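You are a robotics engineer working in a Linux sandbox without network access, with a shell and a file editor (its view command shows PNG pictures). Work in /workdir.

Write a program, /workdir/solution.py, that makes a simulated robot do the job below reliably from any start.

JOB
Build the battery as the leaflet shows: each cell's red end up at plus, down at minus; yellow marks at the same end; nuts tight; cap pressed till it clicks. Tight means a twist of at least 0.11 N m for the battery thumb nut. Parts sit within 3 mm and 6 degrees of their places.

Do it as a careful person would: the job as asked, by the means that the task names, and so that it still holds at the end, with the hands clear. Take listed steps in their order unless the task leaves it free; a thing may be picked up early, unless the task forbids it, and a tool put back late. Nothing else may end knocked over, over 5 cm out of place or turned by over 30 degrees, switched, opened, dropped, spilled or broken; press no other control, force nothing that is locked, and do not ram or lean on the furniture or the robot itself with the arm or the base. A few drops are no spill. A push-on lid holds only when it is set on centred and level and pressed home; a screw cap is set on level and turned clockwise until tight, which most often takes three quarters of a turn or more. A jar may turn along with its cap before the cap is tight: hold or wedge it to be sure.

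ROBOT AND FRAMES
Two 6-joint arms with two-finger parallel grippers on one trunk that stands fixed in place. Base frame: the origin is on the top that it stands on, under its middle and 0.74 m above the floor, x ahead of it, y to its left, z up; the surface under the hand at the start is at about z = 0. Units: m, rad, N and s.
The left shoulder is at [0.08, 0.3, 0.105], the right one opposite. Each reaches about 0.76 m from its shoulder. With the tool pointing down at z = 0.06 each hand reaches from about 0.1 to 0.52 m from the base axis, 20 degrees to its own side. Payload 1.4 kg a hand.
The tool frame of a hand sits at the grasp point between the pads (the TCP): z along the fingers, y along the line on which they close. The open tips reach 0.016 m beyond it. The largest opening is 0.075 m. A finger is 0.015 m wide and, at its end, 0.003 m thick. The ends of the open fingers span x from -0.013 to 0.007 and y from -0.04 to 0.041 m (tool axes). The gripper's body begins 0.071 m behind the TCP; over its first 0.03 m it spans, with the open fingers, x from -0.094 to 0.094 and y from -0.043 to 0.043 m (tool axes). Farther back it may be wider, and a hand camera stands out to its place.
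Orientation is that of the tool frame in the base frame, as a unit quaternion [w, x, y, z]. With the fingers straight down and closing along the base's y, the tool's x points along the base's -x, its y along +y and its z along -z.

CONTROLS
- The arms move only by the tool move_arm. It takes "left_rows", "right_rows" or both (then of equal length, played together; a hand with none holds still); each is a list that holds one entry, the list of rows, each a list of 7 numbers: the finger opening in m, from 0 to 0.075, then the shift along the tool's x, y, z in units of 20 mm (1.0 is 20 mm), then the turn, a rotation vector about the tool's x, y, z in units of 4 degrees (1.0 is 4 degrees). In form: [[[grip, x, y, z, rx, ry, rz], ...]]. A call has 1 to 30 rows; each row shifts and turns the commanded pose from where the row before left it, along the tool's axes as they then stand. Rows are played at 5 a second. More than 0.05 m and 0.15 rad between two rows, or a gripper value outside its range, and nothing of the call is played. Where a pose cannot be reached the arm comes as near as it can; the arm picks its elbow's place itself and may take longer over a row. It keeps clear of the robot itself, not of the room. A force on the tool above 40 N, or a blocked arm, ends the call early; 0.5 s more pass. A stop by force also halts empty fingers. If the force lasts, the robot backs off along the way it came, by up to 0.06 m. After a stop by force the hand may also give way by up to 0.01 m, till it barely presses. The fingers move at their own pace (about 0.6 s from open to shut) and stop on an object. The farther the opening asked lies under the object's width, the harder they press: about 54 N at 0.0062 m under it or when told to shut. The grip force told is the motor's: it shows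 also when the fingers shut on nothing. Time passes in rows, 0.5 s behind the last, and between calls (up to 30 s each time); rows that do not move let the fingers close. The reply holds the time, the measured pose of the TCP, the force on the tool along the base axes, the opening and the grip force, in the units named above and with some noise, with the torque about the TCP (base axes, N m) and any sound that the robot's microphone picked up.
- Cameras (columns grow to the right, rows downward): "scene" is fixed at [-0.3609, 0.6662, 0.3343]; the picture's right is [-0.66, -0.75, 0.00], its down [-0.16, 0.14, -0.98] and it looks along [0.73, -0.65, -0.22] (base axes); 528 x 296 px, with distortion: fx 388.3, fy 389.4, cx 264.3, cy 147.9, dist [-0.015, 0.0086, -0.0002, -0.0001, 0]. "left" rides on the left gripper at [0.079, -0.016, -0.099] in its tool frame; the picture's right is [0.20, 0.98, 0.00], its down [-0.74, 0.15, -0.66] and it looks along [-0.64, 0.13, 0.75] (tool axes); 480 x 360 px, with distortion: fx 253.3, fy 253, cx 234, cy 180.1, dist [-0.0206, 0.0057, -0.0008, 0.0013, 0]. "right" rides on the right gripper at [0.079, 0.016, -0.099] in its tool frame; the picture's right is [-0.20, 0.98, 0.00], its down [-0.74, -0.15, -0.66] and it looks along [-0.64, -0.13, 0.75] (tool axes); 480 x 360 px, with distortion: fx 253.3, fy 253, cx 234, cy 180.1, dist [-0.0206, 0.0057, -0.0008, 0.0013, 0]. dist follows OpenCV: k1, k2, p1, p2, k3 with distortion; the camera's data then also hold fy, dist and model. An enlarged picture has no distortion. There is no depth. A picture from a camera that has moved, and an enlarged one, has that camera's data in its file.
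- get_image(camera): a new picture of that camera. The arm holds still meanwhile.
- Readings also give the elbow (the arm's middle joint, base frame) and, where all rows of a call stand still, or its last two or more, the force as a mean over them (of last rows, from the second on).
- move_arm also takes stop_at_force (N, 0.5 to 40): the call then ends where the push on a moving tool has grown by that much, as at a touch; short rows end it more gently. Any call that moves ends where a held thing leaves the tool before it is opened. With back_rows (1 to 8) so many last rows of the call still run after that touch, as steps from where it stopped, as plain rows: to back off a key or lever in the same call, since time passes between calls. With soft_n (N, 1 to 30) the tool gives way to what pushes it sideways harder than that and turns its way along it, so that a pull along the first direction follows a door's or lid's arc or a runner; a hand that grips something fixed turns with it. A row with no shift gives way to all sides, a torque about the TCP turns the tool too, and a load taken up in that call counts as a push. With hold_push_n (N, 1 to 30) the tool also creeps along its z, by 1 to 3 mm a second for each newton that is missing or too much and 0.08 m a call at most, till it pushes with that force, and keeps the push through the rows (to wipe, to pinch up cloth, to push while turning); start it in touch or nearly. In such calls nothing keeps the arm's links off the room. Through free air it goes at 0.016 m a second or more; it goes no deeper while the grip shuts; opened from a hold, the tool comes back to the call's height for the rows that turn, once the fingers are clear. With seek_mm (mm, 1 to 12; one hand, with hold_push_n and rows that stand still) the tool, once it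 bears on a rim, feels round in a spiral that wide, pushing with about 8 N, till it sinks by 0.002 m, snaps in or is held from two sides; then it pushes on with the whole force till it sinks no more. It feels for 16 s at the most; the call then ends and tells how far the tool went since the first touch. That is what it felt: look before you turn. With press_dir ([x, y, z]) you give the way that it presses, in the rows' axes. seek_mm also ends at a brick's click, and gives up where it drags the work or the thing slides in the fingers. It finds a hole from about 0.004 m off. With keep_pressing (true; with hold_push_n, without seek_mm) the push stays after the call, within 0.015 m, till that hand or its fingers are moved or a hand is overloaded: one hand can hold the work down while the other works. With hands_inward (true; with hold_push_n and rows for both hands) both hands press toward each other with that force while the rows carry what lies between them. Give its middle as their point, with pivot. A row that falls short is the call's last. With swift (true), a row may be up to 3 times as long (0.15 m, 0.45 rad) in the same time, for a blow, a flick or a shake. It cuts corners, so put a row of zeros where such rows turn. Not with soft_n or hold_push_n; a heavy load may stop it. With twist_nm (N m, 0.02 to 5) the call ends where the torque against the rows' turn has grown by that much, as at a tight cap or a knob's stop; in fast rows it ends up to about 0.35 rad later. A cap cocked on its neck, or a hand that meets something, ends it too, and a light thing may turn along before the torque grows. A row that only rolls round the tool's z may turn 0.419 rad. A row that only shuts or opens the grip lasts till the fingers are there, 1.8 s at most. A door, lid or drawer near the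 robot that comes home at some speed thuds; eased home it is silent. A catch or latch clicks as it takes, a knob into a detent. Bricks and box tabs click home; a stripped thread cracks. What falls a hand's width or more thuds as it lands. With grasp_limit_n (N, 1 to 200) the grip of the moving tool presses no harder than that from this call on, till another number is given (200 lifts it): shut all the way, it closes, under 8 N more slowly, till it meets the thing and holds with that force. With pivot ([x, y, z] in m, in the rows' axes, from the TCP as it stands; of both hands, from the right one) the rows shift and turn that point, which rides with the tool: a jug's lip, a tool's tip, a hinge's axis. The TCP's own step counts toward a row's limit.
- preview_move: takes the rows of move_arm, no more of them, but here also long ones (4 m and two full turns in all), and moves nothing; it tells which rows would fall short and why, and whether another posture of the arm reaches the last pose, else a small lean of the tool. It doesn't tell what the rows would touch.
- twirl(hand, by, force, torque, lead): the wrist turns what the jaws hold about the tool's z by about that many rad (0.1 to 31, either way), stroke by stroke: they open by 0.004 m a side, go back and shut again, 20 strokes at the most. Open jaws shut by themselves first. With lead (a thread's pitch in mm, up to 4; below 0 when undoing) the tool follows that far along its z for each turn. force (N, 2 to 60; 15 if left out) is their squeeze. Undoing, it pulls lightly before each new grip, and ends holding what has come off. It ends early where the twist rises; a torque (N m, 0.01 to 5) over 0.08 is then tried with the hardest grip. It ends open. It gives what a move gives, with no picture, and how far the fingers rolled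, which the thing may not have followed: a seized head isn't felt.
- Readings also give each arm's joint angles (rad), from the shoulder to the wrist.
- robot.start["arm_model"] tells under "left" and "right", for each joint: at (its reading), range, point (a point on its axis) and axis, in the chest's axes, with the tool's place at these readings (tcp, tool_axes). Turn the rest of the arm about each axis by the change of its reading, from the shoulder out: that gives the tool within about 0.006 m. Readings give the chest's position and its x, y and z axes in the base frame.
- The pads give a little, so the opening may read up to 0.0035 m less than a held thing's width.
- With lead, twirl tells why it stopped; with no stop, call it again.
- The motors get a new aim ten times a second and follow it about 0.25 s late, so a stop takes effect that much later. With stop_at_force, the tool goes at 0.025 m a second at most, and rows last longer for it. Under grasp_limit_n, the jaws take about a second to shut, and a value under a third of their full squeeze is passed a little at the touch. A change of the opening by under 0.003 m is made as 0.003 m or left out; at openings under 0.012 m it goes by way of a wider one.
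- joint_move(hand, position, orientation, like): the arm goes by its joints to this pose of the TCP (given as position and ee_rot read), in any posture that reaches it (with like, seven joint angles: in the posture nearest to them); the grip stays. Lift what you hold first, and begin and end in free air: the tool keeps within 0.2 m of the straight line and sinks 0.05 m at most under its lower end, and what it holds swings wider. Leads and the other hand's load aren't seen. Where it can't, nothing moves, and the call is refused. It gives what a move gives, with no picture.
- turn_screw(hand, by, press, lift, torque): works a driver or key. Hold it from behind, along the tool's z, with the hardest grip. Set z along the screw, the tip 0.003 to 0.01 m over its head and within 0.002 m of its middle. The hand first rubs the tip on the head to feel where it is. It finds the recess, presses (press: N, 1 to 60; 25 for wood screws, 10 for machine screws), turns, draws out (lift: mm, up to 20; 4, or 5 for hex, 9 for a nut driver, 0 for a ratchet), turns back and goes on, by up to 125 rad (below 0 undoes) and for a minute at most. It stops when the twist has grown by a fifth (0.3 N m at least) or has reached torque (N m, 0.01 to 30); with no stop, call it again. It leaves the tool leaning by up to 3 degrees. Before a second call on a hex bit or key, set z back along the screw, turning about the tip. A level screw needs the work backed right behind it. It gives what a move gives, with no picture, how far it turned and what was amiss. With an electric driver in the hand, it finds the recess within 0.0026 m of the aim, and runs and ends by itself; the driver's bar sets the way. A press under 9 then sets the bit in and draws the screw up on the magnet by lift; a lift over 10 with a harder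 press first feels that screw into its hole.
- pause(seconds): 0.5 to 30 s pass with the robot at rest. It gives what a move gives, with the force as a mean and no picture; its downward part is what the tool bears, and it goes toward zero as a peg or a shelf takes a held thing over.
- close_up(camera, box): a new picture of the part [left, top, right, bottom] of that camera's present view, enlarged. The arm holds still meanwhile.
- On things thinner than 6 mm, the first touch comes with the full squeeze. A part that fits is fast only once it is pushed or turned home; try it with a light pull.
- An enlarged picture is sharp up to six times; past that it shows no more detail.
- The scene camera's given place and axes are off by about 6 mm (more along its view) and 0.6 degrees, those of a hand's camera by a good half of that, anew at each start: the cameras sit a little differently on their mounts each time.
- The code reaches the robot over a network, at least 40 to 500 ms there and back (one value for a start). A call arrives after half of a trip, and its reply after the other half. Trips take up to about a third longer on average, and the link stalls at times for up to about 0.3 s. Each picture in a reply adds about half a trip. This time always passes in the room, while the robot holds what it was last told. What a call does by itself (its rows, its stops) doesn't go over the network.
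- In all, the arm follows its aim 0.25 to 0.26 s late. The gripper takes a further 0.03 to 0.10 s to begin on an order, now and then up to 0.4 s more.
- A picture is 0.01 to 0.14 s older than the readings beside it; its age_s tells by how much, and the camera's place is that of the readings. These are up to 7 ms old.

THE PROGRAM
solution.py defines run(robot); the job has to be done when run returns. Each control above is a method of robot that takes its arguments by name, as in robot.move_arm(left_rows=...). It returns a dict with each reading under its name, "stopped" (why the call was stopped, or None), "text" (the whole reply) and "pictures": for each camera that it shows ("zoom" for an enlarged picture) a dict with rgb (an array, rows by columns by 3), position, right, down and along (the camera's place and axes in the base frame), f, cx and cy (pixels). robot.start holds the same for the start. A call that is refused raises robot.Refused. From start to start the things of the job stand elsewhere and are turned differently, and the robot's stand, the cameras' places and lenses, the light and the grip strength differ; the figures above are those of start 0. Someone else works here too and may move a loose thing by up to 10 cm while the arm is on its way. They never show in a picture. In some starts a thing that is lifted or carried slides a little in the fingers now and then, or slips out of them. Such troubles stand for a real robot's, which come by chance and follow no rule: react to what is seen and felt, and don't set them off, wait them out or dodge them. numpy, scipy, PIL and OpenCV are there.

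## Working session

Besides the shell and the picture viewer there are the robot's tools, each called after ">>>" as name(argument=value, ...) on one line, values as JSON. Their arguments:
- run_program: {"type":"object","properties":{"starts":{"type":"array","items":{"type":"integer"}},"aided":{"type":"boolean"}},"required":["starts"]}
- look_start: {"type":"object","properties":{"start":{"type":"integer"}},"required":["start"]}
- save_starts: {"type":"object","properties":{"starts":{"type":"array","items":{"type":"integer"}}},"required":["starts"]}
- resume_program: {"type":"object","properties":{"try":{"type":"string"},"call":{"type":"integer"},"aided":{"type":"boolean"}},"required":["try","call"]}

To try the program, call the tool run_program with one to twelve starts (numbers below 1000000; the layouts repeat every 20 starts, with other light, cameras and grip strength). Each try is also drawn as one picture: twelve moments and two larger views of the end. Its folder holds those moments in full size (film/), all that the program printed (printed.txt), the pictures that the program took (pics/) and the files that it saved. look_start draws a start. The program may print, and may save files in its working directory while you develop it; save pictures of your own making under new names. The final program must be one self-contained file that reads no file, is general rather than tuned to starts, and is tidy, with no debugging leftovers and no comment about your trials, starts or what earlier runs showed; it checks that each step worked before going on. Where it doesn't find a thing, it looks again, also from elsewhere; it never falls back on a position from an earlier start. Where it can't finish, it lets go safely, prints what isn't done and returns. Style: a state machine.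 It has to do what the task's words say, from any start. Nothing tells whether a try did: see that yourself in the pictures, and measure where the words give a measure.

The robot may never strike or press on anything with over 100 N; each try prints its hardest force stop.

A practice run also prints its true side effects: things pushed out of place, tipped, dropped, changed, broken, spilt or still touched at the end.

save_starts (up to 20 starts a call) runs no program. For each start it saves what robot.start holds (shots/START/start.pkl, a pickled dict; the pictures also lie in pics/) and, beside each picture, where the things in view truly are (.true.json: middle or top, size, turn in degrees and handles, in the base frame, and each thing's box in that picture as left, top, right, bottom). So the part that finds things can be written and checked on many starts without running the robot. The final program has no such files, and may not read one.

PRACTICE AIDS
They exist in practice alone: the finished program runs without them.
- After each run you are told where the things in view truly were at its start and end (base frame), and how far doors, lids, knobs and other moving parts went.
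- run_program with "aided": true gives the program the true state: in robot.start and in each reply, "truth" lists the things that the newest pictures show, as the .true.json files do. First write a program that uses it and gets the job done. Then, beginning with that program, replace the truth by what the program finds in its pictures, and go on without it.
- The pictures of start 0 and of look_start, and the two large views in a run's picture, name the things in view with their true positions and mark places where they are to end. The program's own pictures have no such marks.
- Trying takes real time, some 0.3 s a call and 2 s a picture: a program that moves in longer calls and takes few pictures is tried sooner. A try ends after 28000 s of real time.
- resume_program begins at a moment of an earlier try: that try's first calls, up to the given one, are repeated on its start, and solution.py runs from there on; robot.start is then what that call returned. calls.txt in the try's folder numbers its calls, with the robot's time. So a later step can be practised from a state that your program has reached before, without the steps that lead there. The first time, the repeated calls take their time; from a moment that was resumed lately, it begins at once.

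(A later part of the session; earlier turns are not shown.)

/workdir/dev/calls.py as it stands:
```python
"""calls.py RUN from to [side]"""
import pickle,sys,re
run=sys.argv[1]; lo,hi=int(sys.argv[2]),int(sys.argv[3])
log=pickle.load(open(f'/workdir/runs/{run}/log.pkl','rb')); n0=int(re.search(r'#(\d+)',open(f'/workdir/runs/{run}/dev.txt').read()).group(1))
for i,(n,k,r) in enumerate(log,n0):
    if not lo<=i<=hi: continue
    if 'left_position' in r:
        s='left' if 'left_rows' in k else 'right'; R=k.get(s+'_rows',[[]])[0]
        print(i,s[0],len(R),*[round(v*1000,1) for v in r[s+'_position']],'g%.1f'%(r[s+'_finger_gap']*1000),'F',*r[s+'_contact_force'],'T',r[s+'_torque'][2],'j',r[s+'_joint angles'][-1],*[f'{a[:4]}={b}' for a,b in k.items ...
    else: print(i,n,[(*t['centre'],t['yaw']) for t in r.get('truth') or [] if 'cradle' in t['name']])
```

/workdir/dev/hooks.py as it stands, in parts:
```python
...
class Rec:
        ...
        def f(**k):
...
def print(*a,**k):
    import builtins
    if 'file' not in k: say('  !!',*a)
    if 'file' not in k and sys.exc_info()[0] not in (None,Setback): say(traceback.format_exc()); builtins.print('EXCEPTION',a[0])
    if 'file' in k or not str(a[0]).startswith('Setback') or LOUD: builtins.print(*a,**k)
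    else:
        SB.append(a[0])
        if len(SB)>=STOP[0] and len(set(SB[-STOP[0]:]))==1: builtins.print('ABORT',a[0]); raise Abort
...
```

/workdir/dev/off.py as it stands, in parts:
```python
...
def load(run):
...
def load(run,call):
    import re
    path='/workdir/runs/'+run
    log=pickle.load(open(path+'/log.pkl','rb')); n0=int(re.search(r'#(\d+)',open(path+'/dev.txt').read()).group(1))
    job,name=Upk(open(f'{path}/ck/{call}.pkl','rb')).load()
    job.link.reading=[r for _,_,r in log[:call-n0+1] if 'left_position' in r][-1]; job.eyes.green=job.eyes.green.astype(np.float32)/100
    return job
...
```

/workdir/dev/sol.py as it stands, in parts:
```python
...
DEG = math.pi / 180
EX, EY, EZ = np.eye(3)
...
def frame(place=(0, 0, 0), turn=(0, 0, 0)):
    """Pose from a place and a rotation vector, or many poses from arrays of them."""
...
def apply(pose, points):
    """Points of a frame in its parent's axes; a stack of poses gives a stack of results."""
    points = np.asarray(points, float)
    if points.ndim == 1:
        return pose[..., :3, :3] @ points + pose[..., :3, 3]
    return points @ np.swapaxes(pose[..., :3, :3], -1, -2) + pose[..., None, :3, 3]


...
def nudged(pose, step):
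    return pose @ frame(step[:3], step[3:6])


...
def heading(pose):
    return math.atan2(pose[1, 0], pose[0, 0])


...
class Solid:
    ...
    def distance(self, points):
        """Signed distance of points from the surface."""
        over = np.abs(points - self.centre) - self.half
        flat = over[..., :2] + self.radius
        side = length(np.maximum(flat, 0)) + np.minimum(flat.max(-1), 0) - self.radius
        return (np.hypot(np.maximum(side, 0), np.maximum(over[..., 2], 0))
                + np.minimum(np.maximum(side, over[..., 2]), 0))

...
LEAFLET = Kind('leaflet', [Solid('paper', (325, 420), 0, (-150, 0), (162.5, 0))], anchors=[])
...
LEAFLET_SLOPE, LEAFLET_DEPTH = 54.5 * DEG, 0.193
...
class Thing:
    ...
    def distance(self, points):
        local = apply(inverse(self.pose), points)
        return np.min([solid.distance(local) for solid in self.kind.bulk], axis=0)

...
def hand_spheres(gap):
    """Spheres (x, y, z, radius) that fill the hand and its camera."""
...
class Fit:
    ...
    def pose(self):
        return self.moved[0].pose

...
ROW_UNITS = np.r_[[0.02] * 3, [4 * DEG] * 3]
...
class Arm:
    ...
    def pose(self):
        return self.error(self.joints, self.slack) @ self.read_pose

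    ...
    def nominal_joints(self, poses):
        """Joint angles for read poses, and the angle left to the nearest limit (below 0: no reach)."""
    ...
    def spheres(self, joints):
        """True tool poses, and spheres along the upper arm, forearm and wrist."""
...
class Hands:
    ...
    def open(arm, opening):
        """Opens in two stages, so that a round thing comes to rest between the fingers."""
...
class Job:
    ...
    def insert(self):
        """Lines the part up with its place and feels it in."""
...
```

```bash
cd /workdir && cat src/s2_shapes.py
```

```text
# ---------------------------------------------------------------------------------------------
# Shapes of the things and of the hand

COLOURS = {
    'table': (74, 113, 96), 'beige': (140, 133, 115), 'red': (198, 66, 60), 'green': (70, 118, 70),
    'orange': (208, 112, 56), 'copper': (128, 76, 42), 'yellow': (205, 165, 54), 'board': (54, 88, 60),
    'blue': (60, 100, 186), 'navy': (25, 45, 90), 'white': (230, 231, 232), 'paper': (200, 196, 184),
    'steel': (165, 166, 165), 'mirror': (108, 108, 95), 'grey': (126, 131, 137), 'shade': (90, 94, 99),
    'slate': (82, 84, 88), 'rod': (76, 88, 80), 'finger': (56, 56, 56), 'dark': (38, 38, 39),
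    'ground': (90, 110, 95)}
COLOUR_INDEX = {name: index for index, name in enumerate(COLOURS)}


class Solid:
    """Upright prism over a rounded rectangle; a very thin one is a mark on a face."""

    def __init__(self, colour, size, radius, z, at=(0, 0), fillet=0.0, edges=True):
        self.colour = COLOUR_INDEX[colour]
        self.half = np.r_[size, z[1] - z[0]] * MM / 2
        self.centre = np.r_[at, (z[0] + z[1]) / 2] * MM
        self.radius, self.fillet, self.edges = radius * MM, fillet * MM, edges
        self.is_mark = z[1] - z[0] < 0.2
        self.faces = ((1,) if z[0] > 0 else (-1,)) if self.is_mark else (1, -1)
        self.reach = length(self.half)
        angles = np.linspace(0, 2 * math.pi, 32 if radius else 4, endpoint=False)
        normals = np.c_[np.cos(angles), np.sin(angles), 0 * angles]
        offsets = np.abs(normals[:, :2]) @ (self.half[:2] - self.radius) + self.radius
        self.normals = np.r_[normals, [EZ, -EZ]]
        self.offsets = np.r_[offsets, self.half[2], self.half[2]] + self.normals @ self.centre
        self.rim, self.outward = self.outline(int(np.clip(1.2 * sum(size), 20, 120)))

    def outline(self, count):
        """Evenly spaced points round the prism at mid height, with their outward normals."""
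        quarter = np.linspace(0, math.pi / 2, 13)
        angles = np.concatenate([quarter + k * math.pi / 2 for k in range(4)] + [[2 * math.pi]])
        signs = np.repeat([[1, 1], [-1, 1], [-1, -1], [1, -1], [1, 1]], [13, 13, 13, 13, 1], axis=0)
        path = signs * (self.half[:2] - self.radius) + self.radius * np.c_[np.cos(angles), np.sin(angles)]
        run = np.r_[0, np.cumsum(length(np.diff(path, axis=0)) + 1e-9)]
        stations = (np.arange(count) + 0.5) / count * run[-1]
        x, y, angle = (np.interp(stations, run, values) for values in (*path.T, angles))
        return np.c_[x, y, 0 * x] + self.centre, np.c_[np.cos(angle), np.sin(angle), 0 * x]

    def placed(self, pose):
        """A copy moved by a pose that keeps it upright or turns it over."""
        solid, shift = copy.copy(self), apply(pose, self.centre) - self.centre
        solid.centre, solid.rim = self.centre + shift, self.rim + shift
        solid.offsets = self.offsets + self.normals @ shift
        solid.faces = [up * round(pose[2, 2]) for up in self.faces]
        return solid

    def distance(self, points):
        """Signed distance of points from the surface."""
        over = np.abs(points - self.centre) - self.half
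        flat = over[..., :2] + self.radius
        side = length(np.maximum(flat, 0)) + np.minimum(flat.max(-1), 0) - self.radius
        return (np.hypot(np.maximum(side, 0), np.maximum(over[..., 2], 0))
                + np.minimum(np.maximum(side, over[..., 2]), 0))

    def skin(self, pitch):
        """Points on the faces, with their normals."""
        steps = [((np.arange(n) + 0.5) / n * 2 - 1) * half for half in self.half
                 for n in [max(1, round(2 * half / pitch))]]
        rim, outward = self.outline(max(8, int(4 * self.half[:2].sum() / pitch)))
        grid = np.array([(x, y, 0) for x in steps[0] for y in steps[1]]) + self.centre
        grid = grid[self.distance(grid) < 0]
        points = [grid + up * self.half[2] * EZ for up in self.faces]
        normals = [np.tile(up * EZ, (len(grid), 1)) for up in self.faces]
        if not self.is_mark:
            points += [rim + z * EZ for z in steps[2]]
            normals += [outward] * len(steps[2])
        return np.vstack(points), np.vstack(normals)

    def contour(self, eye):
        """Points on the edges as seen from the eye, and directions leading out across them."""
        facing = (self.outward * (eye - self.rim)).sum(1)
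        along = np.cross(EZ, self.outward)
        points, across = [], []
        for up in self.faces:
            cap_seen = up * (eye[2] - self.centre[2]) > self.half[2]
            loop = self.rim + up * self.half[2] * EZ
            corner = self.outward + up * EZ
            out = unit(np.cross(along, loop - eye))
            out *= np.sign((out * corner).sum(1))[:, None]
            keep = (facing > 0) != cap_seen
            if self.is_mark:
                keep = np.full(len(loop), cap_seen)
                out *= np.sign((out * self.outward).sum(1))[:, None]
            points.append((loop + self.fillet * (out - corner))[keep])
            across.append(out[keep])
        if not self.is_mark:
            count = int(np.clip(self.half[2] / MM, 2, 30))
            heights = ((np.arange(count) + 0.5) / count * 2 - 1) * (self.half[2] - self.fillet)
            bearing = math.atan2(*(eye - self.centre)[1::-1])
            for hand in (1, -1):
                out = EX
                for _ in range(3):
                    out = np.array([math.cos(bearing + hand * math.pi / 2),
                                    math.sin(bearing + hand * math.pi / 2), 0])
                    pivot = self.centre + np.sign(out) * (self.half - self.radius) + self.radius * out
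                    bearing = math.atan2(*(eye - pivot)[1::-1])
                points.append(pivot + np.outer(heights, EZ))
                across.append(np.tile(out, (count, 1)))
        return np.vstack(points), np.vstack(across)


class Hull:
    """Convex body that only hides what lies behind it."""

    def __init__(self, corners, margin):
        planes = ConvexHull(corners).equations
        self.normals, self.offsets = planes[:, :3], margin - planes[:, 3]
        self.centre = corners.mean(0)
        self.reach = length(corners - self.centre).max() + 2 * margin
        self.colour = COLOUR_INDEX['finger']


def disc(colour, diameter, z, at=(0, 0), **options):
    return Solid(colour, (diameter, diameter), diameter / 2, z, at, **options)


def layer(z, number=1):
    return z, z + 0.02 * number


class Kind:
    """A sort of thing: its solids, the coloured spots that give it away and how it can lie.

    Of a thing that is told by its top alone, only the colours that are open to the sky count.
    A thing that mirrors its surroundings has other guises, on its side and upside down.
    """

    def __init__(self, name, solids, anchors, symmetry=1, lies=(), by_top=False, guises=None):
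        self.name, self.solids, self.symmetry = name, solids, symmetry
        self.guises = (self, *(guises or (self, self)))
        self.bulk = [solid for solid in solids if not solid.is_mark]
        self.low = np.min([solid.centre - solid.half for solid in self.bulk], axis=0)
        self.high = np.max([solid.centre + solid.half for solid in self.bulk], axis=0)
        self.middle = (self.low + self.high) / 2
        self.radius = length(self.high - self.middle)
        self.corners = np.stack(np.meshgrid(*np.c_[self.low, self.high]), -1).reshape(-1, 3)
        self.anchors = [(COLOUR_INDEX[colour], np.array(place) * MM, area * MM * MM)
                        for colour, place, area in anchors]
        pitch = length(self.high - self.low) / 28
        rows = []
        for solid in solids:
            step = solid.half[:2].min() / 6 if solid.is_mark else pitch
            points, normals = solid.skin(step)
            bare = np.all([other.distance(points + 1e-5 * normals) > 0 for other in solids], axis=0)
            rows.append(np.c_[points, normals, np.tile((solid.colour, step ** 2), (len(points), 1))][bare])
        rows = np.vstack(rows)
        if by_top:
            above = rows[:, :3] + np.arange(1, 100, 3)[:, None, None] * MM * EZ
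            rows = rows[(rows[:, 5] > 0) & np.all([solid.distance(above) > 0 for solid in self.bulk], axis=(0, 1))]
        self.patches = []
        for colour in np.unique(rows[:, 6]):
            own = rows[rows[:, 6] == colour]
            weight = own[:, 7].sum() ** 0.3
            own = own[RANDOM.permutation(len(own))[:120]]
            self.patches.append((int(colour), own[:, :3], own[:, 3:6], weight))
        self.hull = np.vstack([points for solid in self.bulk for points in (
            solid.skin(max(pitch * 1.5, 7 * MM))[0], *(solid.rim[::3] + up * solid.half[2] * EZ for up in (1, -1)))])
        self.rests = [self.resting(frame(turn=np.array(turn) * DEG)) for turn in ((0, 0, 0), *lies)]

    def guise(self, pose):
        return self.guises[np.searchsorted((68 * DEG, 112 * DEG), lean(pose))]

    def alike(self, pose, like):
        """The pose turned, as the thing's symmetry allows, to be nearest to another one."""
        angle = heading(inverse(pose) @ like)
        if self.symmetry:
            angle = round(angle * self.symmetry / (2 * math.pi)) * 2 * math.pi / self.symmetry
        return pose @ spin(angle)

    def resting(self, turn):
        """The turned thing with its middle over the origin and its lowest point at z = 0."""
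        middle = apply(turn, self.middle)
        return shifted(turn, (-middle[0], -middle[1], -apply(turn, self.hull)[:, 2].min()))


ROD_X, ROD_TOP, CRADLE_TOP = 52, 96, 32
POCKETS = [(0, 12.5), (0, -12.5), (-25, 12.5), (-25, -12.5), (25, 12.5), (25, -12.5)]


def is_plus(pocket):
    """The red rings, as the leaflet has them with the yellow end towards +x."""
    return (pocket[0] == 0) == (pocket[1] > 0)


CRADLE = Kind('cradle', [
    Solid('slate', (81.8, 58), 5, (3, CRADLE_TOP), fillet=0.6), Solid('slate', (124, 58), 8, (0, 3), fillet=0.3),
    disc('yellow', 14, (3, 19.6), (ROD_X, 0), fillet=0.4), disc('slate', 14, (3, 19.6), (-ROD_X, 0)),
    *[disc('rod', 4, (19.6, 84.4), (x, 0)) for x in (ROD_X, -ROD_X)],
    *[disc('white', 4.05, (84.4, 95), (x, 0)) for x in (ROD_X, -ROD_X)],
    *[disc('white', 2.4, (95, ROD_TOP), (x, 0), edges=False) for x in (ROD_X, -ROD_X)],
    *[disc('red' if is_plus(at) else 'white', 25.2, layer(CRADLE_TOP), at) for at in POCKETS],
    *[disc('dark', 21.6, layer(CRADLE_TOP, 2), at, edges=False) for at in POCKETS]],
    anchors=[('red', (0, 12.5, CRADLE_TOP), 120), ('yellow', (ROD_X, 0, 14), 250)])
CELL = Kind('cell', [
    disc('green', 21.3, (0, 58), fillet=0.45), disc('red', 21.22, (58, 70), fillet=0.75),
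    disc('steel', 8, layer(70), edges=False), disc('steel', 17.6, layer(-0.02), edges=False)],
    anchors=[('red', (0, 0, 66), 400)], symmetry=0,
    lies=[(0, 90, 0), (180, 0, 0)])
HOLDER = Kind('top holder', [
    Solid('grey', (124, 58), 8.2, (0, 14), fillet=0.6),
    *[disc('yellow', 10, layer(14), (47, y)) for y in (17, -17)],
    *[disc('dark', 4.6, layer(14), (x, 0)) for x in (ROD_X, -ROD_X)],
    *[Solid('shade', (39.4, 12.4), 0, layer(14), (-12.5, y)) for y in (12.5, -12.5)],
    Solid('shade', (17.4, 43.4), 0, layer(14), (22, 0))],
    anchors=[('yellow', (47, 17, 14), 78)])
BAR = Kind('link bar', [
    Solid('orange', (26, 11), 1, (2, 10), fillet=1), Solid('copper', (37.6, 10.8), 0.5, (0, 2.4), fillet=0.4)],
    anchors=[('orange', (0, 0, 6), 380)], symmetry=2, lies=[(90, 0, 0), (180, 0, 0)])
BLOCK = Kind('terminal block', [
    Solid('yellow', (8.1, 15.5), 1.5, (9.5, 22), fillet=0.85), Solid('board', (15.5, 41.7), 0.6, (0, 9.5), fillet=0.6),
    *[disc('steel', 5.4, layer(9.5), (0, y), edges=False) for y in (15, -15)]],
    anchors=[('yellow', (0, 0, 17), 200)], symmetry=2, lies=[(0, 90, 0)])
COVER = Kind('cover', [
    Solid('blue', (124, 58), 8.2, (0, 10), fillet=0.8), Solid('dark', (10.4, 18.4), 0, layer(10), (22, 0)),
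    *[disc('navy', 4.7, layer(10), (x, 0)) for x in (ROD_X, -ROD_X)]],
    anchors=[('blue', (0, 0, 8), 7000)])
LYING_NUT = Kind('thumb nut', [
    disc('steel', 17.4, (3, 12)), disc('steel', 12, (0, 3)),
    disc('ground', 17.4, layer(12), edges=False), disc('ground', 12, layer(-0.02), edges=False)],
    anchors=[('steel', (0, 0, 7), 170)])
UPTURNED_NUT = Kind('thumb nut', [
    disc('mirror', 17, (2.2, 12), edges=False), disc('steel', 17.4, (1.95, 2.2)),
    disc('steel', 10, (0, 2), edges=False), disc('dark', 3.5, layer(-0.02))],
    anchors=[])
NUT = Kind('thumb nut', [
    disc('mirror', 17, (0, 12), edges=False), disc('steel', 17.4, layer(12)), disc('dark', 3.8, layer(12, 2))],
    anchors=[('steel', (0, 0, 11), 230), ('dark', (0, 0, 12), 11)], symmetry=0, lies=[(0, 90, 0)],
    guises=(LYING_NUT, UPTURNED_NUT))
CAP = Kind('dust cap', [Solid('red', (14, 22), 2, (0, 13), fillet=1)],
           anchors=[('red', (0, 0, 6.5), 380)], symmetry=2, lies=[(0, 90, 0), (90, 0, 0)])
CAP_SLOT, CAP_LIP = (Solid('red', size, 0, layer(-0.02)).rim for size in ((4.5, 11), (11.3, 19)))
KIT_TRAY = Kind('kit tray', [
    Solid('beige', (260, 220), 10, (0, 4)),
    *[Solid('beige', (244, 3.5), 0, (4, 10), (0, y)) for y in (108.2, -108.2)],
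    *[Solid('beige', (3.5, 204), 0, (4, 10), (x, 0)) for x in (128.2, -128.2)],
    *[disc('beige', 6, (4, 10), (x, y), edges=False) for x in (125, -125) for y in (105, -105)]],
    anchors=[], symmetry=2)
CELL_TRAY = Kind('cell tray', [Solid('beige', (190, 150), 10, (0, 10)),
                               Solid('beige', (150, 100), 10, (10, 20), edges=False)], anchors=[], symmetry=2)
LEAFLET = Kind('leaflet', [Solid('paper', (325, 420), 0, (-150, 0), (162.5, 0))], anchors=[])
WALL = Kind('wall', [Solid('paper', (300, 3000), 0, (0, 1500), (150, 0))], anchors=[])
LEAFLET_SLOPE, LEAFLET_DEPTH = 54.5 * DEG, 0.193
TRAY_FLOOR = 4 * MM


class Thing:
    def __init__(self, kind, pose):
        self.kind, self.pose = kind, pose
        self.merit, self.doubtful = 0.0, False

    @property
    def middle(self):
        return apply(self.pose, self.kind.middle)

    @property
    def solids(self):
        return self.kind.guise(self.pose).solids

    @property
    def has_fallen(self):
        return self.kind is not CELL and lean(self.pose) > 50 * DEG

    def turned(self, angles, axis):
        """Its pose turned about one of its own axes, through its middle."""
        return self.pose @ frame(self.kind.middle) @ spin(angles, axis) @ frame(-self.kind.middle)

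    def distance(self, points):
        local = apply(inverse(self.pose), points)
        return np.min([solid.distance(local) for solid in self.kind.bulk], axis=0)

    def strays_from(self, pose):
        """How far its farthest point is from where it would be at a pose."""
        return length(apply(self.kind.alike(self.pose, pose), self.kind.hull) - apply(pose, self.kind.hull)).max()

    def overlaps(self, other):
        core = (self.kind.hull + self.kind.middle) / 2
        return other.distance(apply(self.pose, core)).min() < 0


# A finger by height: the tool's z, its back and front edge in x, and its thickness.
FINGER = np.array([(16, -6, 7, 3), (7, -13, 7, 4.6), (-13, -32, 7, 7), (-33, -55, 7, 13),
                   (-55, -100, 7, 21)]) * MM
TIP_Z = FINGER[0, 0]
FULL_GAP = 0.075


def hand_hulls(gap):
    """The fingers and the gripper's body, as they hide things from the hand's camera."""
    hulls = []
    for hand in (1, -1):
        levels = [[(x, hand * (gap / 2 + y), z) for x in (back, front) for y in (0, thickness)]
                  for z, back, front, thickness in FINGER]
        hulls += [Hull(np.vstack(levels[i:j]), 0.7 * MM) for i, j in ((0, 3), (2, 5))]
    body = [(x, y, z) for x in (-0.105, 0.008) for y in (-0.065, 0.065) for z in (-0.054, -0.095)]
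    return hulls + [Hull(np.array(body), 2 * MM)]


def hand_spheres(gap):
    """Spheres (x, y, z, radius) that fill the hand and its camera."""
    spheres = []
    for z in np.r_[14.5:0:-3.5, -2:-20:-5, -24:-55:-9] * MM:
        back, front, thickness = (np.interp(-z, -FINGER[:, 0], FINGER[:, k]) for k in (1, 2, 3))
        radius = thickness / 2
        for x in np.linspace(back + radius, front - radius, 2 + int((front - back) / (1.5 * thickness))):
            spheres += [(x, hand * (gap / 2 + radius), z, radius) for hand in (1, -1)]
    spheres += [(x, y, z, 0.011) for x in np.linspace(-0.096, -0.002, 7)
                for y in np.linspace(-0.038, 0.038, 6) for z in (-0.066, -0.088)]
    spheres += [(x, y, -0.111, 0.02) for x, y in ((0.082, 0.014), (0.082, -0.014), (0.045, 0), (0.01, 0))]
    return np.array(spheres)


# The room that the robot keeps free round its hand when it nears itself, as spheres.
HAND_BULK = np.array([(-0.002, 0, -0.005, 0.025), (-0.025, 0, -0.065, 0.088), (-0.075, 0, -0.075, 0.04),
                      (0.08, 0, -0.11, 0.035), (0.025, 0, -0.115, 0.03)])
```

```bash
cd /workdir && sed -n 40,80p dev/off.py; cat > tmp/leaf.py <<'EOF'
import sys; sys.path.insert(0,'/workdir/dev')
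from off import *
import os
run,x,y,yaw=sys.argv[1],*map(float,sys.argv[2:5])
cks=sorted(int(f[:-4]) for f in os.listdir(f'/workdir/runs/{run}/ck'))
job=load(run,cks[-1]); job=job[0] if isinstance(job,tuple) else job
print('est',[ (t.pose[:3,3],heading(t.pose)/DEG) for t in job.room.screens])
stand=frame((x,y,0),(0,0,(yaw+90)*DEG)); true=Thing(LEAFLET, stand @ frame(-LEAFLET_DEPTH / 2 * EX, -LEAFLET_SLOPE * EY)); print('true',true.pose[:3,3])
log=pickle.load(open(f'/workdir/runs/{run}/log.pkl','rb'))
out=[]; last=log[0][2]
for i,(n,k,r) in enumerate(log):
    if 'left_position' not in r: continue
    for arm in job.arms:
        rows=k.get(arm.side+'_rows')
        if not rows: continue
        job.link.reading=last; p=arm.read_pose; ps=[p]
        for row in rows[0]: p=nudged(p,np.array(row[1:])*ROW_UNITS); ps.append(p)
        J=arm.nominal_joints(np.array(ps))[0]; job.link.reading=r; J=np.r_[J,[arm.joints]]
        tools,c,rad=arm.spheres(J); hs=hand_spheres(arm.gap)
        d1=(true.distance(apply(tools,hs[:,:3]))-hs[:,3]).min(); d2=(true.distance(c)-rad).min()
        out.append((min(d1,d2),i,arm.side,d1,d2,r[arm.side+'_contact_force']))
    last=r
for o in sorted(out)[:8]: print(o)
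EOF
python3 tmp/leaf.py 071_start168 0.535 0.137 -90
```

```text
    for n,k,r in log:
        for t in r.get('truth') or []: T[t['name'],tuple(np.round(t['centre'],2))]=t
    T=[t for t in T.values() if t['name'] in TN]
    c=[t for t in T if 'cradle' in t['name']][0]
    A=room.of_kind(CRADLE)[0].pose@inverse(frame((*c['centre'][:2],0),(0,0,c['yaw']*DEG)))
    truth=[]
    for t in T:
        k=TN[t['name']]; R=spin(t['yaw']*DEG)
        if t['tilt']>60: R=R@frame(turn=(0,math.pi/2,0))
        th=Thing(k,A@frame(t['centre'])@R@frame(-k.middle)); th.t=t; truth.append(th)
    return link,room,eyes,views,truth
def crop(v,things,others=(),size=360,margin=1.25,extra=None):
    """overlay of edge points (green = matched, magenta = not) round the things"""
    P=np.vstack([apply(t.pose,t.kind.corners) for t in things[:1]]); px=v.project(P)[0]; c=(px.min(0)+px.max(0))/2; w=np.ptp(px,axis=0).max()*margin; s=size/w
    M=np.array([[s,0,size/2-s*c[0]],[0,s,size/2-s*c[1]]]); im=cv2.warpAffine(np.ascontiguousarray(v.raw[...,::-1]),M,(size,size),flags=cv2.INTER_CUBIC)
    f=Fit(list(things),[v],list(others),frame(),spread(1,1),windows=()); r=f.measure(v,list(others),.6*MM); p=v.edges(list(things),list(others))[0]
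    for u,row in zip(v.project(p)[0]@M[:,:2].T+M[:,2],r):
        cv2.circle(im,tuple(np.round(u).astype(int)),1,(0,255,255) if abs(row[7])<3*row[9] and row[8]>.25 else (255,0,255),-1)
    return im
class Upk(pickle.Unpickler):
    def persistent_load(s,p): return KINDS[p[1]] if p[0]=='kind' else STEPS[p[1]] if p[0]=='step' else getattr(sol,p[1]) if p[0]=='class' else None
def load(run,call):
    import re
    path='/workdir/runs/'+run
    log=pickle.load(open(path+'/log.pkl','rb')); n0=int(re.search(r'#(\d+)',open(path+'/dev.txt').read()).group(1))
    job,name=Upk(open(f'{path}/ck/{call}.pkl','rb')).load()
    job.link.reading=[r for _,_,r in log[:call-n0+1] if 'left_position' in r][-1]; job.eyes.green=job.eyes.green.astype(np.float32)/100
    return job
def r1(v,s=MM,d=1): return np.round(np.asarray(v)/s,d).tolist()
TRUE={'cell':'round cell','top holder':'top holder','link bar':'link bar','terminal block':'terminal block','cover':'battery cover','thumb nut':'battery thumb nut','dust cap':'dust cap','cradle':'cell cradle'}
def saved_views(run):
    """(call, view, moved things, others, truth, gap)"""
    import re
    path='/workdir/runs/'+run
    log=pickle.load(open(path+'/log.pkl','rb')); n0=int(re.search(r'#(\d+)',open(path+'/dev.txt').read()).group(1)); V=pickle.load(open(path+'/views.pkl','rb'))
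    tints={}
    for w in V:
        n,k,r=log[w[0]-n0]; p=r['pictures']['zoom']
        v=View.__new__(View); v.tool,v.pose=w[2:4]; v.eye=v.pose[:3,3]; v.hand=hand_hulls(w[4]); v.focal,v.centre=p['f'],np.array([p['cx'],p['cy']]); v.size=np.array(p['rgb'].shape[1::-1])
        v.arm=tints.setdefault(k['camera'],Fake(None)); v.arm.__dict__.setdefault('tint',np.zeros(3,np.float32))
        v.raw=p['rgb']; v.rgb=cv2.GaussianBlur(p['rgb'].astype(np.float32),(0,0),.7); v.features=colour_features(v.rgb); v.features-=v.colour_cast(); v.maps={}; v.free=v.mask([(v.tool,v.hand)])
est [(array([0.4436, 0.1446, 0.    ]), 1.9999999999999996), (array([0.6364, 0.1514, 0.    ]), 2.0)]
true [0.4385 0.137  0.    ]
(np.float64(0.004424066013602134), 490, 'left', np.float64(0.004424066013602134), np.float64(0.01517952505593445), [-2.6, -0.7, 2.9])
(np.float64(0.00519951388570301), 494, 'left', np.float64(0.00519951388570301), np.float64(0.01625286561029693), [-1.6, -0.1, 3.1])
(np.float64(0.005369933480140043), 495, 'left', np.float64(0.005369933480140043), np.float64(0.015076843710954524), [-4.5, -1.9, 2.1])
(np.float64(0.005413107691642393), 493, 'left', np.float64(0.005413107691642393), np.float64(0.016319953873319915), [-1.5, -1.1, 4.3])
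(np.float64(0.005528323155912129), 491, 'left', np.float64(0.005528323155912129), np.float64(0.016264594772288976), [-1.5, -1.2, 4.7])
(np.float64(0.005814173763604557), 492, 'left', np.float64(0.005814173763604557), np.float64(0.01653244578538865), [-2.2, -0.4, 3.6])
(np.float64(0.005917100234546401), 489, 'left', np.float64(0.005917100234546401), np.float64(0.016410326639914596), [-0.9, -0.8, 3.3])
(np.float64(0.008309343126585999), 488, 'left', np.float64(0.008309343126585999), np.float64(0.017236713711604734), [-2.8, -0.5, 3.0])
```

```bash
cd /workdir && python3 dev/calls.py 071_start168 480 500; grep -n -A12 'take #4[6-8]' runs/071_start168/dev.txt | cut -c1-160 | head -50
```

```text
480 l 5 393.7 234.2 44.2 g19.9 F -0.9 0.0 -2.4 T 0.0 j -1.827 
481 l 3 393.8 234.4 44.7 g19.9 F 0.0 0.7 -0.6 T -0.01 j -1.827 
482 close_up []
483 l 27 367.6 68.0 98.6 g19.9 F -0.1 0.5 0.8 T -0.01 j 1.583 
484 l 3 367.6 68.0 98.5 g19.9 F -0.2 -1.0 -0.7 T -0.02 j 1.583 
485 close_up []
486 l 2 366.8 68.7 81.8 g19.9 F -2.9 -0.6 1.1 T -0.01 j 1.571 
487 l 1 368.7 68.4 80.6 g19.9 F -6.0 -2.4 2.0 T 0.03 j 1.578 
488 l 1 371.5 67.8 76.8 g19.9 F -2.8 -0.5 3.0 T 0.04 j 1.567 
489 l 2 372.4 68.1 74.0 g19.9 F -0.9 -0.8 3.3 T 0.0 j 1.567 
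490 l 2 372.5 68.1 73.7 g19.9 F -2.6 -0.7 2.9 T 0.02 j 1.566 
491 l 2 372.6 68.0 74.1 g23.8 F -1.5 -1.2 4.7 T -0.02 j 1.569 
492 l 3 372.6 68.0 74.1 g23.8 F -2.2 -0.4 3.6 T -0.02 j 1.569 
493 l 2 372.9 67.9 73.6 g32.8 F -1.5 -1.1 4.3 T 0.03 j 1.574 
494 l 3 372.9 67.9 73.6 g32.8 F -1.6 -0.1 3.1 T -0.04 j 1.574 
495 l 3 369.8 92.0 81.3 g32.8 F -4.5 -1.9 2.1 T 0.03 j 1.412 
496 l 2 371.4 93.1 82.4 g32.8 F -1.8 -2.1 0.2 T -0.03 j 1.419 
497 l 2 371.4 93.2 82.4 g32.8 F -2.2 -1.9 -0.1 T -0.01 j 1.419 
498 l 30 380.5 106.0 155.3 g32.8 F 0.8 -0.9 1.8 T 0.05 j -1.48 
499 l 4 381.9 66.2 115.1 g32.8 F 2.9 -2.0 2.3 T 0.08 j -1.778 
500 close_up []
129:take #469 t601 r365 
130-   plan cell l30(40,25) l60(37,7) l0(37,7) l0(22,14)
131-   #472 refit cell 0.97 n134 [0.2, -1.7, -0.0] [0.5, -0.1, -0.0] 
132-   #482 hold cell 0.85 n60 [-0.5, 0.4, -0.2] [-0.0, 0.2, -0.0] 
133-carry #482 t618 r371 
134-   plan cell l60(37,7) l0(37,7) l0(22,14)
135-   #485 hold cell 0.93 n60 [-0.2, 0.4, 0.0] [0.0, -0.2, 0.0] 
136-   sink left 6.2 F 2.9
137-take #496 t637 r380 
138-   plan cell l0(38,7) l0(22,14)
139-   #500 refit cell 1.00 n135 [3.9, -0.8, -0.1] [-0.2, 0.2, -0.0] 
140-   #510 hold cell 1.00 n98 [0.6, 0.7, 0.4] [0.7, -0.6, 0.0] 
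141-carry #510 t656 r386 
```

```bash
cd /workdir && cat src/s6_plan.py
```

```text
# ---------------------------------------------------------------------------------------------
# Planning how to hold a thing, and where to set it down for a new hold

STEEPEST = 62 * DEG
BACK_OFF = 0.03
LIFT = 0.028
REGRASP_COST, HIDDEN_COST = 10, 8
EASY_REACH = 0.385
USUAL_GAP, GRAZING = 1.2 * MM, -1.5 * MM
OFF_CENTRE = frame(np.outer((0, 3, -3), EX) * MM)


class Grips:
    """The ways to hold a kind of thing: tool poses in its frame, with their widths and costs.

    Each spot gives a point on the thing, the axis that the fingers close along, the side that the
    hand comes from, the width held and a cost.  Holds across an edge serve to right a fallen thing.
    """

    def __init__(self, kind, *spots):
        rows = []
        for point, closing, side, width, cost in spots:
            hand = hand_spheres((width + 3) * MM) + (0, 0, 0.8 * MM, 0)
            span = 15 if side[:2].any() else 90
            for angle in np.arange(-span, span + 1, 15) * DEG:
                z = -spin(angle, closing)[:3, :3] @ unit(side)
                for y in (closing, -closing):
                    for bite, extra in ((4.5 * MM, 0), (2 * MM, 1.5))[:1 if side[:2].any() else 2]:
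                        pose = frame_of_axes(np.cross(y, z), y, z, np.array(point) * MM - (TIP_Z - bite) * z)
                        if np.all(Thing(kind, frame()).distance(apply(pose, hand[:, :3])) > hand[:, 3]):
                            rows.append((pose, width * MM, cost + extra))
        self.poses, self.widths, self.costs = (np.array(column) for column in zip(*rows))
        self.spins = spin(np.arange(0, 360, 360 / (kind.symmetry or 24)) * DEG)


GRIPS = {kind: Grips(kind, *spots) for kind, spots in {
    CRADLE: [(28 * EZ, EY, EZ, 58, 0)],
    CELL: [(63.5 * EZ, EY, EZ, 21, 0), (6.5 * EZ, EY, -EZ, 21, 0)],
    HOLDER: [(9 * EZ, EY, EZ, 58, 0)],
    COVER: [(8 * EZ, EY, EZ, 58, 0)],
    BAR: [(9.5 * EZ, EY, EZ, 11, 0), (9.5 * EZ, EX, EZ, 26, 1),
          ((0, 5.3, 10.7), EX, EY + EZ, 26, 3), ((0, 5.3, -0.7), EX, EY - EZ, 38, 3)],
    BLOCK: [(19 * EZ, EX, EZ, 8, 0), (19 * EZ, EY, EZ, 16, 1), (8 * EZ, EX, EZ, 16, 0.5), (8 * EZ, EY, EZ, 42, 1),
            ((5.5, 0, 11), EY, EX + EZ, 42, 3)],
    NUT: [(9 * EZ, EY, EZ, 17.4, 0), (12 * EZ, EY, EZ, 17.4, 3), (5.5 * EZ, EY, -EZ, 17.4, 3)],
    CAP: [(9 * EZ, EX, EZ, 14, 0), (9 * EZ, EY, EZ, 22, 0.5),
          ((4.5, 0, 11.5), EY, EX + EZ, 22, 3), ((0, 7, 11.5), EX, EY + EZ, 14, 3),
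          ((4.5, 0, 1.5), EY, EX - EZ, 22, 3)]}.items()}


def backed_off(tool, distance=BACK_OFF):
    return tool @ frame(-distance * EZ)


def leaning(cell, side, count):
    """The motions by which a standing cell leans farther and farther to a side, on the edge of its foot."""
    edge = cell.middle * (1, 1, 0) + TRAY_FLOOR * EZ + CELL.high[0] * side
    return frame(edge) @ spin(np.linspace(0, 52 * DEG, count), np.cross(EZ, side)) @ frame(-edge)


class Place:
    """Where a hand takes a thing or lets go of it.

    The thing gets there by the offsets, the last one first.  The hand may lean by up to the
    given angle there, and opens by one of the margins on each side.
    """

    def __init__(self, pose, cost=0.0, offsets=(LIFT * EZ,), steepest=STEEPEST, margins=(6 * MM, 3.5 * MM)):
        self.pose, self.cost, self.offsets, self.steepest, self.margins = pose, cost, offsets, steepest, margins


class Stance:
    """An arm's tool pose and opening at a place."""

    def __init__(self, place, arm, tool, width, margin):
        self.place, self.arm, self.tool, self.width = place, arm, tool, width
        self.opening = min(width + 2 * margin, FULL_GAP)


class Planner:
    """Searches the graph of places and holds for the way that takes a thing to its goal."""

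    def __init__(self, room, eyes):
        self.room, self.eyes, self.arms = room, eyes, room.arms
        self.recent = []

    def relays(self, thing, target, count, rests=None):
        """Free places, well within the table, where the thing could be set down."""
        near, wide = (cv2.blur(self.eyes.green, (size, size)) for size in (11, 35))
        reach = np.array([length(FLOOR_GRID - arm.foot) for arm in self.arms])
        good = (near > 0.3) & (wide > 0) & (reach.min(0) > 0.17) & (reach.min(0) < 0.42) & (FLOOR_GRID[..., 0] > 0.1)
        spots, odds = FLOOR_GRID[good], np.where(reach.max(0) < 0.45, 4.0, 1.0)[good]
        places = []
        rests = rests or thing.kind.rests[:None if thing.kind is CELL else 1]
        for number, rest in enumerate(rests if len(spots) else []):
            chosen = spots[RANDOM.choice(len(spots), 4 * count, p=odds / odds.sum())]
            poses = frame(chosen) @ spin(RANDOM.uniform(0, 2 * math.pi, len(chosen))) @ rest
            gaps = self.room.clearance(apply(poses, thing.kind.hull), 0.0, [thing], floor=False)
            costs = REGRASP_COST + (number > 0) + 150 * np.maximum(0.03 - gaps, 0) + 5 * length(chosen - target)
            places += [Place(poses[k], costs[k]) for k in np.flatnonzero(gaps > 0.015)[:count]]
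        return places

    def rate(self, arm, thing, place, tools, width, least):
        """The best of some tool poses at a place, and what its nearness to limits and things costs."""
        ways = [tools, backed_off(tools, BACK_OFF if place.steepest == STEEPEST else 0.01)]
        ways += [shifted(tools, offset) for offset in place.offsets]
        joints, room, _ = arm.solve(np.concatenate(ways))
        poses, centres, radii = arm.spheres(joints)
        links = self.room.clearance(centres[:, 1:], radii[1:], [thing])
        body = self.room.robot_clearance(arm, poses, centres, radii, parked=True)
        room, links, body = (values.reshape(len(ways), -1).min(0) for values in (room, links, body))
        best = np.inf, None
        for number, margin in enumerate(place.margins):
            closing = np.vstack([hand_spheres(width + share * margin) for share in (0.4, 1.2)])
            hand = np.r_[hand_spheres(min(width + 2 * margin, FULL_GAP)), closing[closing[:, 2] > 7 * MM]]
            points = apply(poses, hand[:, :3])
            slack = 0.03 * np.maximum(length(hand[:, :3] - TIP_Z * EZ) - 0.02, 0)
            gaps = self.room.clearance(points, hand[:, 3] + slack, [thing]).reshape(len(ways), -1).min(0)
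            costs = number + 0.7 * np.maximum(3 - gaps / MM, 0) + 0.15 * np.maximum(12 - room / DEG, 0)
            costs += 0.3 * length((joints[:len(tools)] - arm.home) * JOINT_WEIGHTS)
            costs += 0.5 * np.maximum(10 - body / MM, 0)
            costs[(gaps < least) | (room < JOINT_MARGIN) | (links < 5 * MM) | (body < -0.03)] = np.inf
            if costs.min() < best[0]:
                best = costs.min(), Stance(place, arm, tools[costs.argmin()], width, margin)
        cost, stance = best
        if stance and place.steepest == STEEPEST:
            cost += HIDDEN_COST * self.eyes.is_hidden(arm, backed_off(stance.tool), thing, place.pose)
        return cost, stance

    def search(self, thing, places, holder, regrasp=False, least=USUAL_GAP):
        """Stances along the cheapest way from the first place, or from the hand that holds it, to the last.

        A new hold keeps the hand at the least distance from other things.  Where that is less than
        is usual, the first hold may be off centre.
        """
        grips = GRIPS[thing.kind]
        holds = [(arm, k) for arm in self.arms for k in range(len(grips.poses))]
        poses, widths, prices = grips.poses, grips.widths, grips.costs
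        if holder:
            holds.append((holder, len(poses)))
            poses, widths = np.r_[poses, [inverse(holder.hold)]], np.r_[widths, holder.width]
            prices = np.r_[prices, 0]
        nodes = {hold: len(places) + k for k, hold in enumerate(holds)}
        costs = np.full((len(places) + len(holds),) * 2, np.inf)
        turned = (grips.spins[:, None] @ poses).reshape(-1, 4, 4)
        candidates = {}
        for number, place in enumerate(places):
            rise = place.pose[2, :3] @ turned[:, :3, :3]
            slant = np.abs(rise[:, 1])
            level = slant < max(0.14, slant.min() + 0.01, 0.6 * abs(math.sin(2 * lean(place.pose))))
            level |= (slant < 0.4) & (np.arange(len(turned)) % len(poses) == len(grips.poses))
            usable = np.flatnonzero(level & (-rise[:, 2] > math.cos(place.steepest)))
            if not len(usable):
                continue
            tools, grip = place.pose @ turned[usable], usable % len(poses)
            price = prices[grip] + 2 * (1 + rise[usable, 2]) + 3 * slant[usable] + place.cost / 2 + 0.5
            for arm in self.arms:
                near = arm.nominal_joints(inverse(arm.error(arm.home)) @ tools)[1] > -JOINT_MARGIN
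                for k in np.unique(grip[near]):
                    if (arm, k) in nodes:
                        edge, own = (number, nodes[arm, k]), near & (grip == k)
                        costs[edge] = costs[edge[::-1]] = price[own].min()
                        shifts = OFF_CENTRE[:3 if least < USUAL_GAP and not (number or holder) else 1]
                        candidates[edge] = (arm, thing, place, (tools[own, None] @ shifts).reshape(-1, 4, 4),
                                            widths[k], least if k < len(grips.poses) else GRAZING)
        if regrasp:
            costs[-1, len(places) - 1] = costs[len(places) - 1, -1] = np.inf
        start, stances = len(costs) - 1 if holder else 0, {}
        for _ in range(600):
            distances, previous = dijkstra(costs, indices=len(places) - 1, return_predecessors=True)
            if np.isinf(distances[start]):
                break
            path = [start]
            while path[-1] != len(places) - 1:
                path.append(previous[path[-1]])
            edges = [(min(pair), max(pair)) for pair in zip(path, path[1:])]
            if all(edge in stances for edge in edges):
                return [stances[edge] for edge in edges]
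            for edge in set(edges) - set(stances):
                extra, stances[edge] = self.rate(*candidates[edge])
                costs[edge] = costs[edge[::-1]] = costs[edge] + extra
        return None

    def plan(self, thing, goal, regrasp=False):
        """Stances that take a thing to its goal, from where it lies or from the hand that holds it."""
        holder = next((arm for arm in self.arms if arm.held is thing), None)
        first = [] if holder else [Place(thing.pose)]
        way = self.search(thing, first + [goal], holder, regrasp)
        if not way and self.recent:
            way = self.search(thing, first + self.recent + [goal], holder, regrasp)
        for count, least in ((30, USUAL_GAP), (100, USUAL_GAP), (60, 0.3 * MM), (60, GRAZING)):
            way = way or self.search(thing, first + self.relays(thing, goal.pose[:3, 3], count) + [goal],
                                     holder, regrasp, least)
        if way:
            self.recent = [stance.place for stance in way[1::2][:None if holder else -1]]
        return way

    def way_to_right(self, thing):
        """Stances that turn a fallen part by most of a quarter turn; let go, it drops on to its next face."""
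        up = thing.pose[:3, 2]
        axis = unit(np.cross(up, EZ)) if up[2] > -0.9 else thing.pose[:3, thing.kind.high[:2].argmax()]
        for least, count in ((USUAL_GAP, 0), (0.3 * MM, 0), (USUAL_GAP, 15), (GRAZING, 0), (GRAZING, 15)):
            between = self.relays(thing, thing.middle, count, [thing.kind.resting(thing.pose)])
            for angle in (75 * DEG, 60 * DEG):
                tipped = thing.kind.resting(spin(angle, axis) @ thing.pose)
                for place in sorted(self.relays(thing, thing.middle, 12, [tipped]), key=lambda place: place.cost)[:8]:
                    way = self.search(thing, [Place(thing.pose), *between, place], None, least=least)
                    if way:
                        return way
        return None

    def stance_to_nudge(self, thing):
        """A stance with shut fingers behind a thing; by its last offset they push it to where it can be gripped."""
        hull, hand = apply(thing.pose, thing.kind.hull), hand_spheres(0)
        heights = np.outer((hull[:, 2].min() + 4 * MM - thing.middle[2], 1 * MM), EZ)
        leans = frame(turn=np.array([0 * EX, EX, -EX, EY, -EY]) * 20 * DEG)
        hands = (leans[:, None] @ spin(np.arange(1, 4) * 90 * DEG) @ DOWN @ frame(-TIP_Z * EZ)).reshape(-1, 4, 4)
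        for distance in (0.04, 0.06, 0.09):
            for turn in spin(RANDOM.permutation(24) * 15 * DEG):
                way = turn[:3, 0]
                path = hull + 2 * MM * EZ + np.linspace(0, distance, 8)[:, None, None] * way
                gaps = self.room.clearance(path, 0.0, [thing], floor=False)
                end = Place(shifted(thing.pose, distance * way))
                if gaps.min() < min(gaps[0], 0) - 1 * MM or end.pose[0, 3] < 0.08:
                    continue
                line = thing.middle - np.outer(np.arange(0, 0.08, MM), way)
                behind = line[np.argmax(thing.distance(line) > 12 * MM)]
                tools = (frame(behind + heights)[:, None] @ turn @ hands).reshape(-1, 4, 4)
                above = apply(shifted(tools, np.array([0, 0.01, 0.02])[:, None, None] * EZ), hand[:, :3])
                tools = tools[np.all(thing.distance(above) > hand[:, 3] + 2 * MM, axis=(0, 2))]
                push = np.outer((0.3, 0.6, 1), way) * (distance + 7 * MM)
                place = Place(thing.pose, 0, (LIFT * EZ, *push), 0, (0,))
                rated = [self.rate(arm, thing, place, tools, 0, USUAL_GAP) for arm in self.arms if len(tools)]
                _, stance = min(rated, key=lambda pair: pair[0], default=(0, None))
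                if stance and self.search(thing, [end, end], None, least=2 * MM):
                    return stance
        return None

    def handier_place(self, cradle):
        """A free place close by from which one arm reaches both rods with ease, if it does not already."""
        moves = RANDOM.uniform(-1, 1, (400, 3)) * (np.arange(400) > 0)[:, None]
        poses = frame(moves * (0.035, 0.035, 0)) @ cradle.pose @ spin(moves[:, 2] * 15 * DEG)
        rods = apply(poses, np.outer((ROD_X, -ROD_X), EX) * MM)
        excess = np.min([length(rods - arm.foot).max(1) for arm in self.arms], axis=0) - EASY_REACH
        gaps = self.room.clearance(apply(poses, CRADLE.hull), 0.0, [cradle], floor=False)
        costs = np.maximum(excess + 0.015, 0) + 3 * np.maximum(0.025 - gaps, 0) + 0.002 * length(moves)
        return Place(poses[costs.argmin()]) if excess[0] > 0 and costs.argmin() else None

    def stance_to_turn(self, thing):
        """The best stance with the fingers straight down on a round thing."""
        grips = GRIPS[thing.kind]
        straight = np.argmin(grips.costs + grips.poses[:, 2, 2])
        tools, width = thing.pose @ grips.spins @ grips.poses[straight], grips.widths[straight]
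        place = Place(thing.pose, 0, (0.02 * EZ,), 0, (3 * MM,))
        _, stance = min((self.rate(arm, thing, place, tools, width, -1 * MM) for arm in self.arms),
                        key=lambda rated: rated[0])
        if not stance:
            raise Setback(f'the {thing.kind.name} is out of reach')
        return stance

    def stance_to_rock(self, cell):
        """A stance from which a cell can be leaned along the rim of its tray, and the side to lean it to."""
        grips, skip = GRIPS[CELL], [cell, *self.room.of_kind(CELL_TRAY)]
        tools = (cell.pose @ grips.spins[:, None] @ grips.poses[grips.costs == 0]).reshape(-1, 4, 4)
        tools = tools[(tools[:, 2, 2] < -math.cos(35 * DEG)) & (tools[:, 2, 3] > cell.middle[2])]
        options = [(np.inf, None, None)]
        for side in np.outer((1, -1), self.room.rim_beside(cell)):
            leans = leaning(cell, side, 5)
            if self.room.clearance(apply(leans @ cell.pose, CELL.hull), 0.0, skip, floor=False).min() < 0:
                continue
            for arm in self.arms:
                joints, room, _ = arm.solve(leans[:, None] @ tools)
                free = room > JOINT_MARGIN
                if free.any():
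                    free[free] = (self.room.arm_clearance(arm, joints[free], skip)[0] > 0.003).all(1)
                usable = tools[free.reshape(len(leans), -1).all(0)]
                if len(usable):
                    options.append((*self.rate(arm, cell, Place(cell.pose), usable, grips.widths[0], 0.0), side))
        _, stance, side = min(options, key=lambda option: option[0])
        if not stance:
            raise Setback('there is no room to rock the wedged cell')
        return stance, side

    def put_aside(self, arm):
        """A stance at which a hand can set down what it holds: on a face, or else as it hangs."""
        thing = arm.held
        for rests in (None, thing.kind.rests, [thing.kind.resting(thing.pose)]):
            for place in sorted(self.relays(thing, arm.pose[:3, 3], 30, rests), key=lambda place: place.cost):
                way = self.search(thing, [place], arm)
                if way:
                    return way[0]
        raise Setback(f'no place was found to set down the {thing.kind.name}')
```

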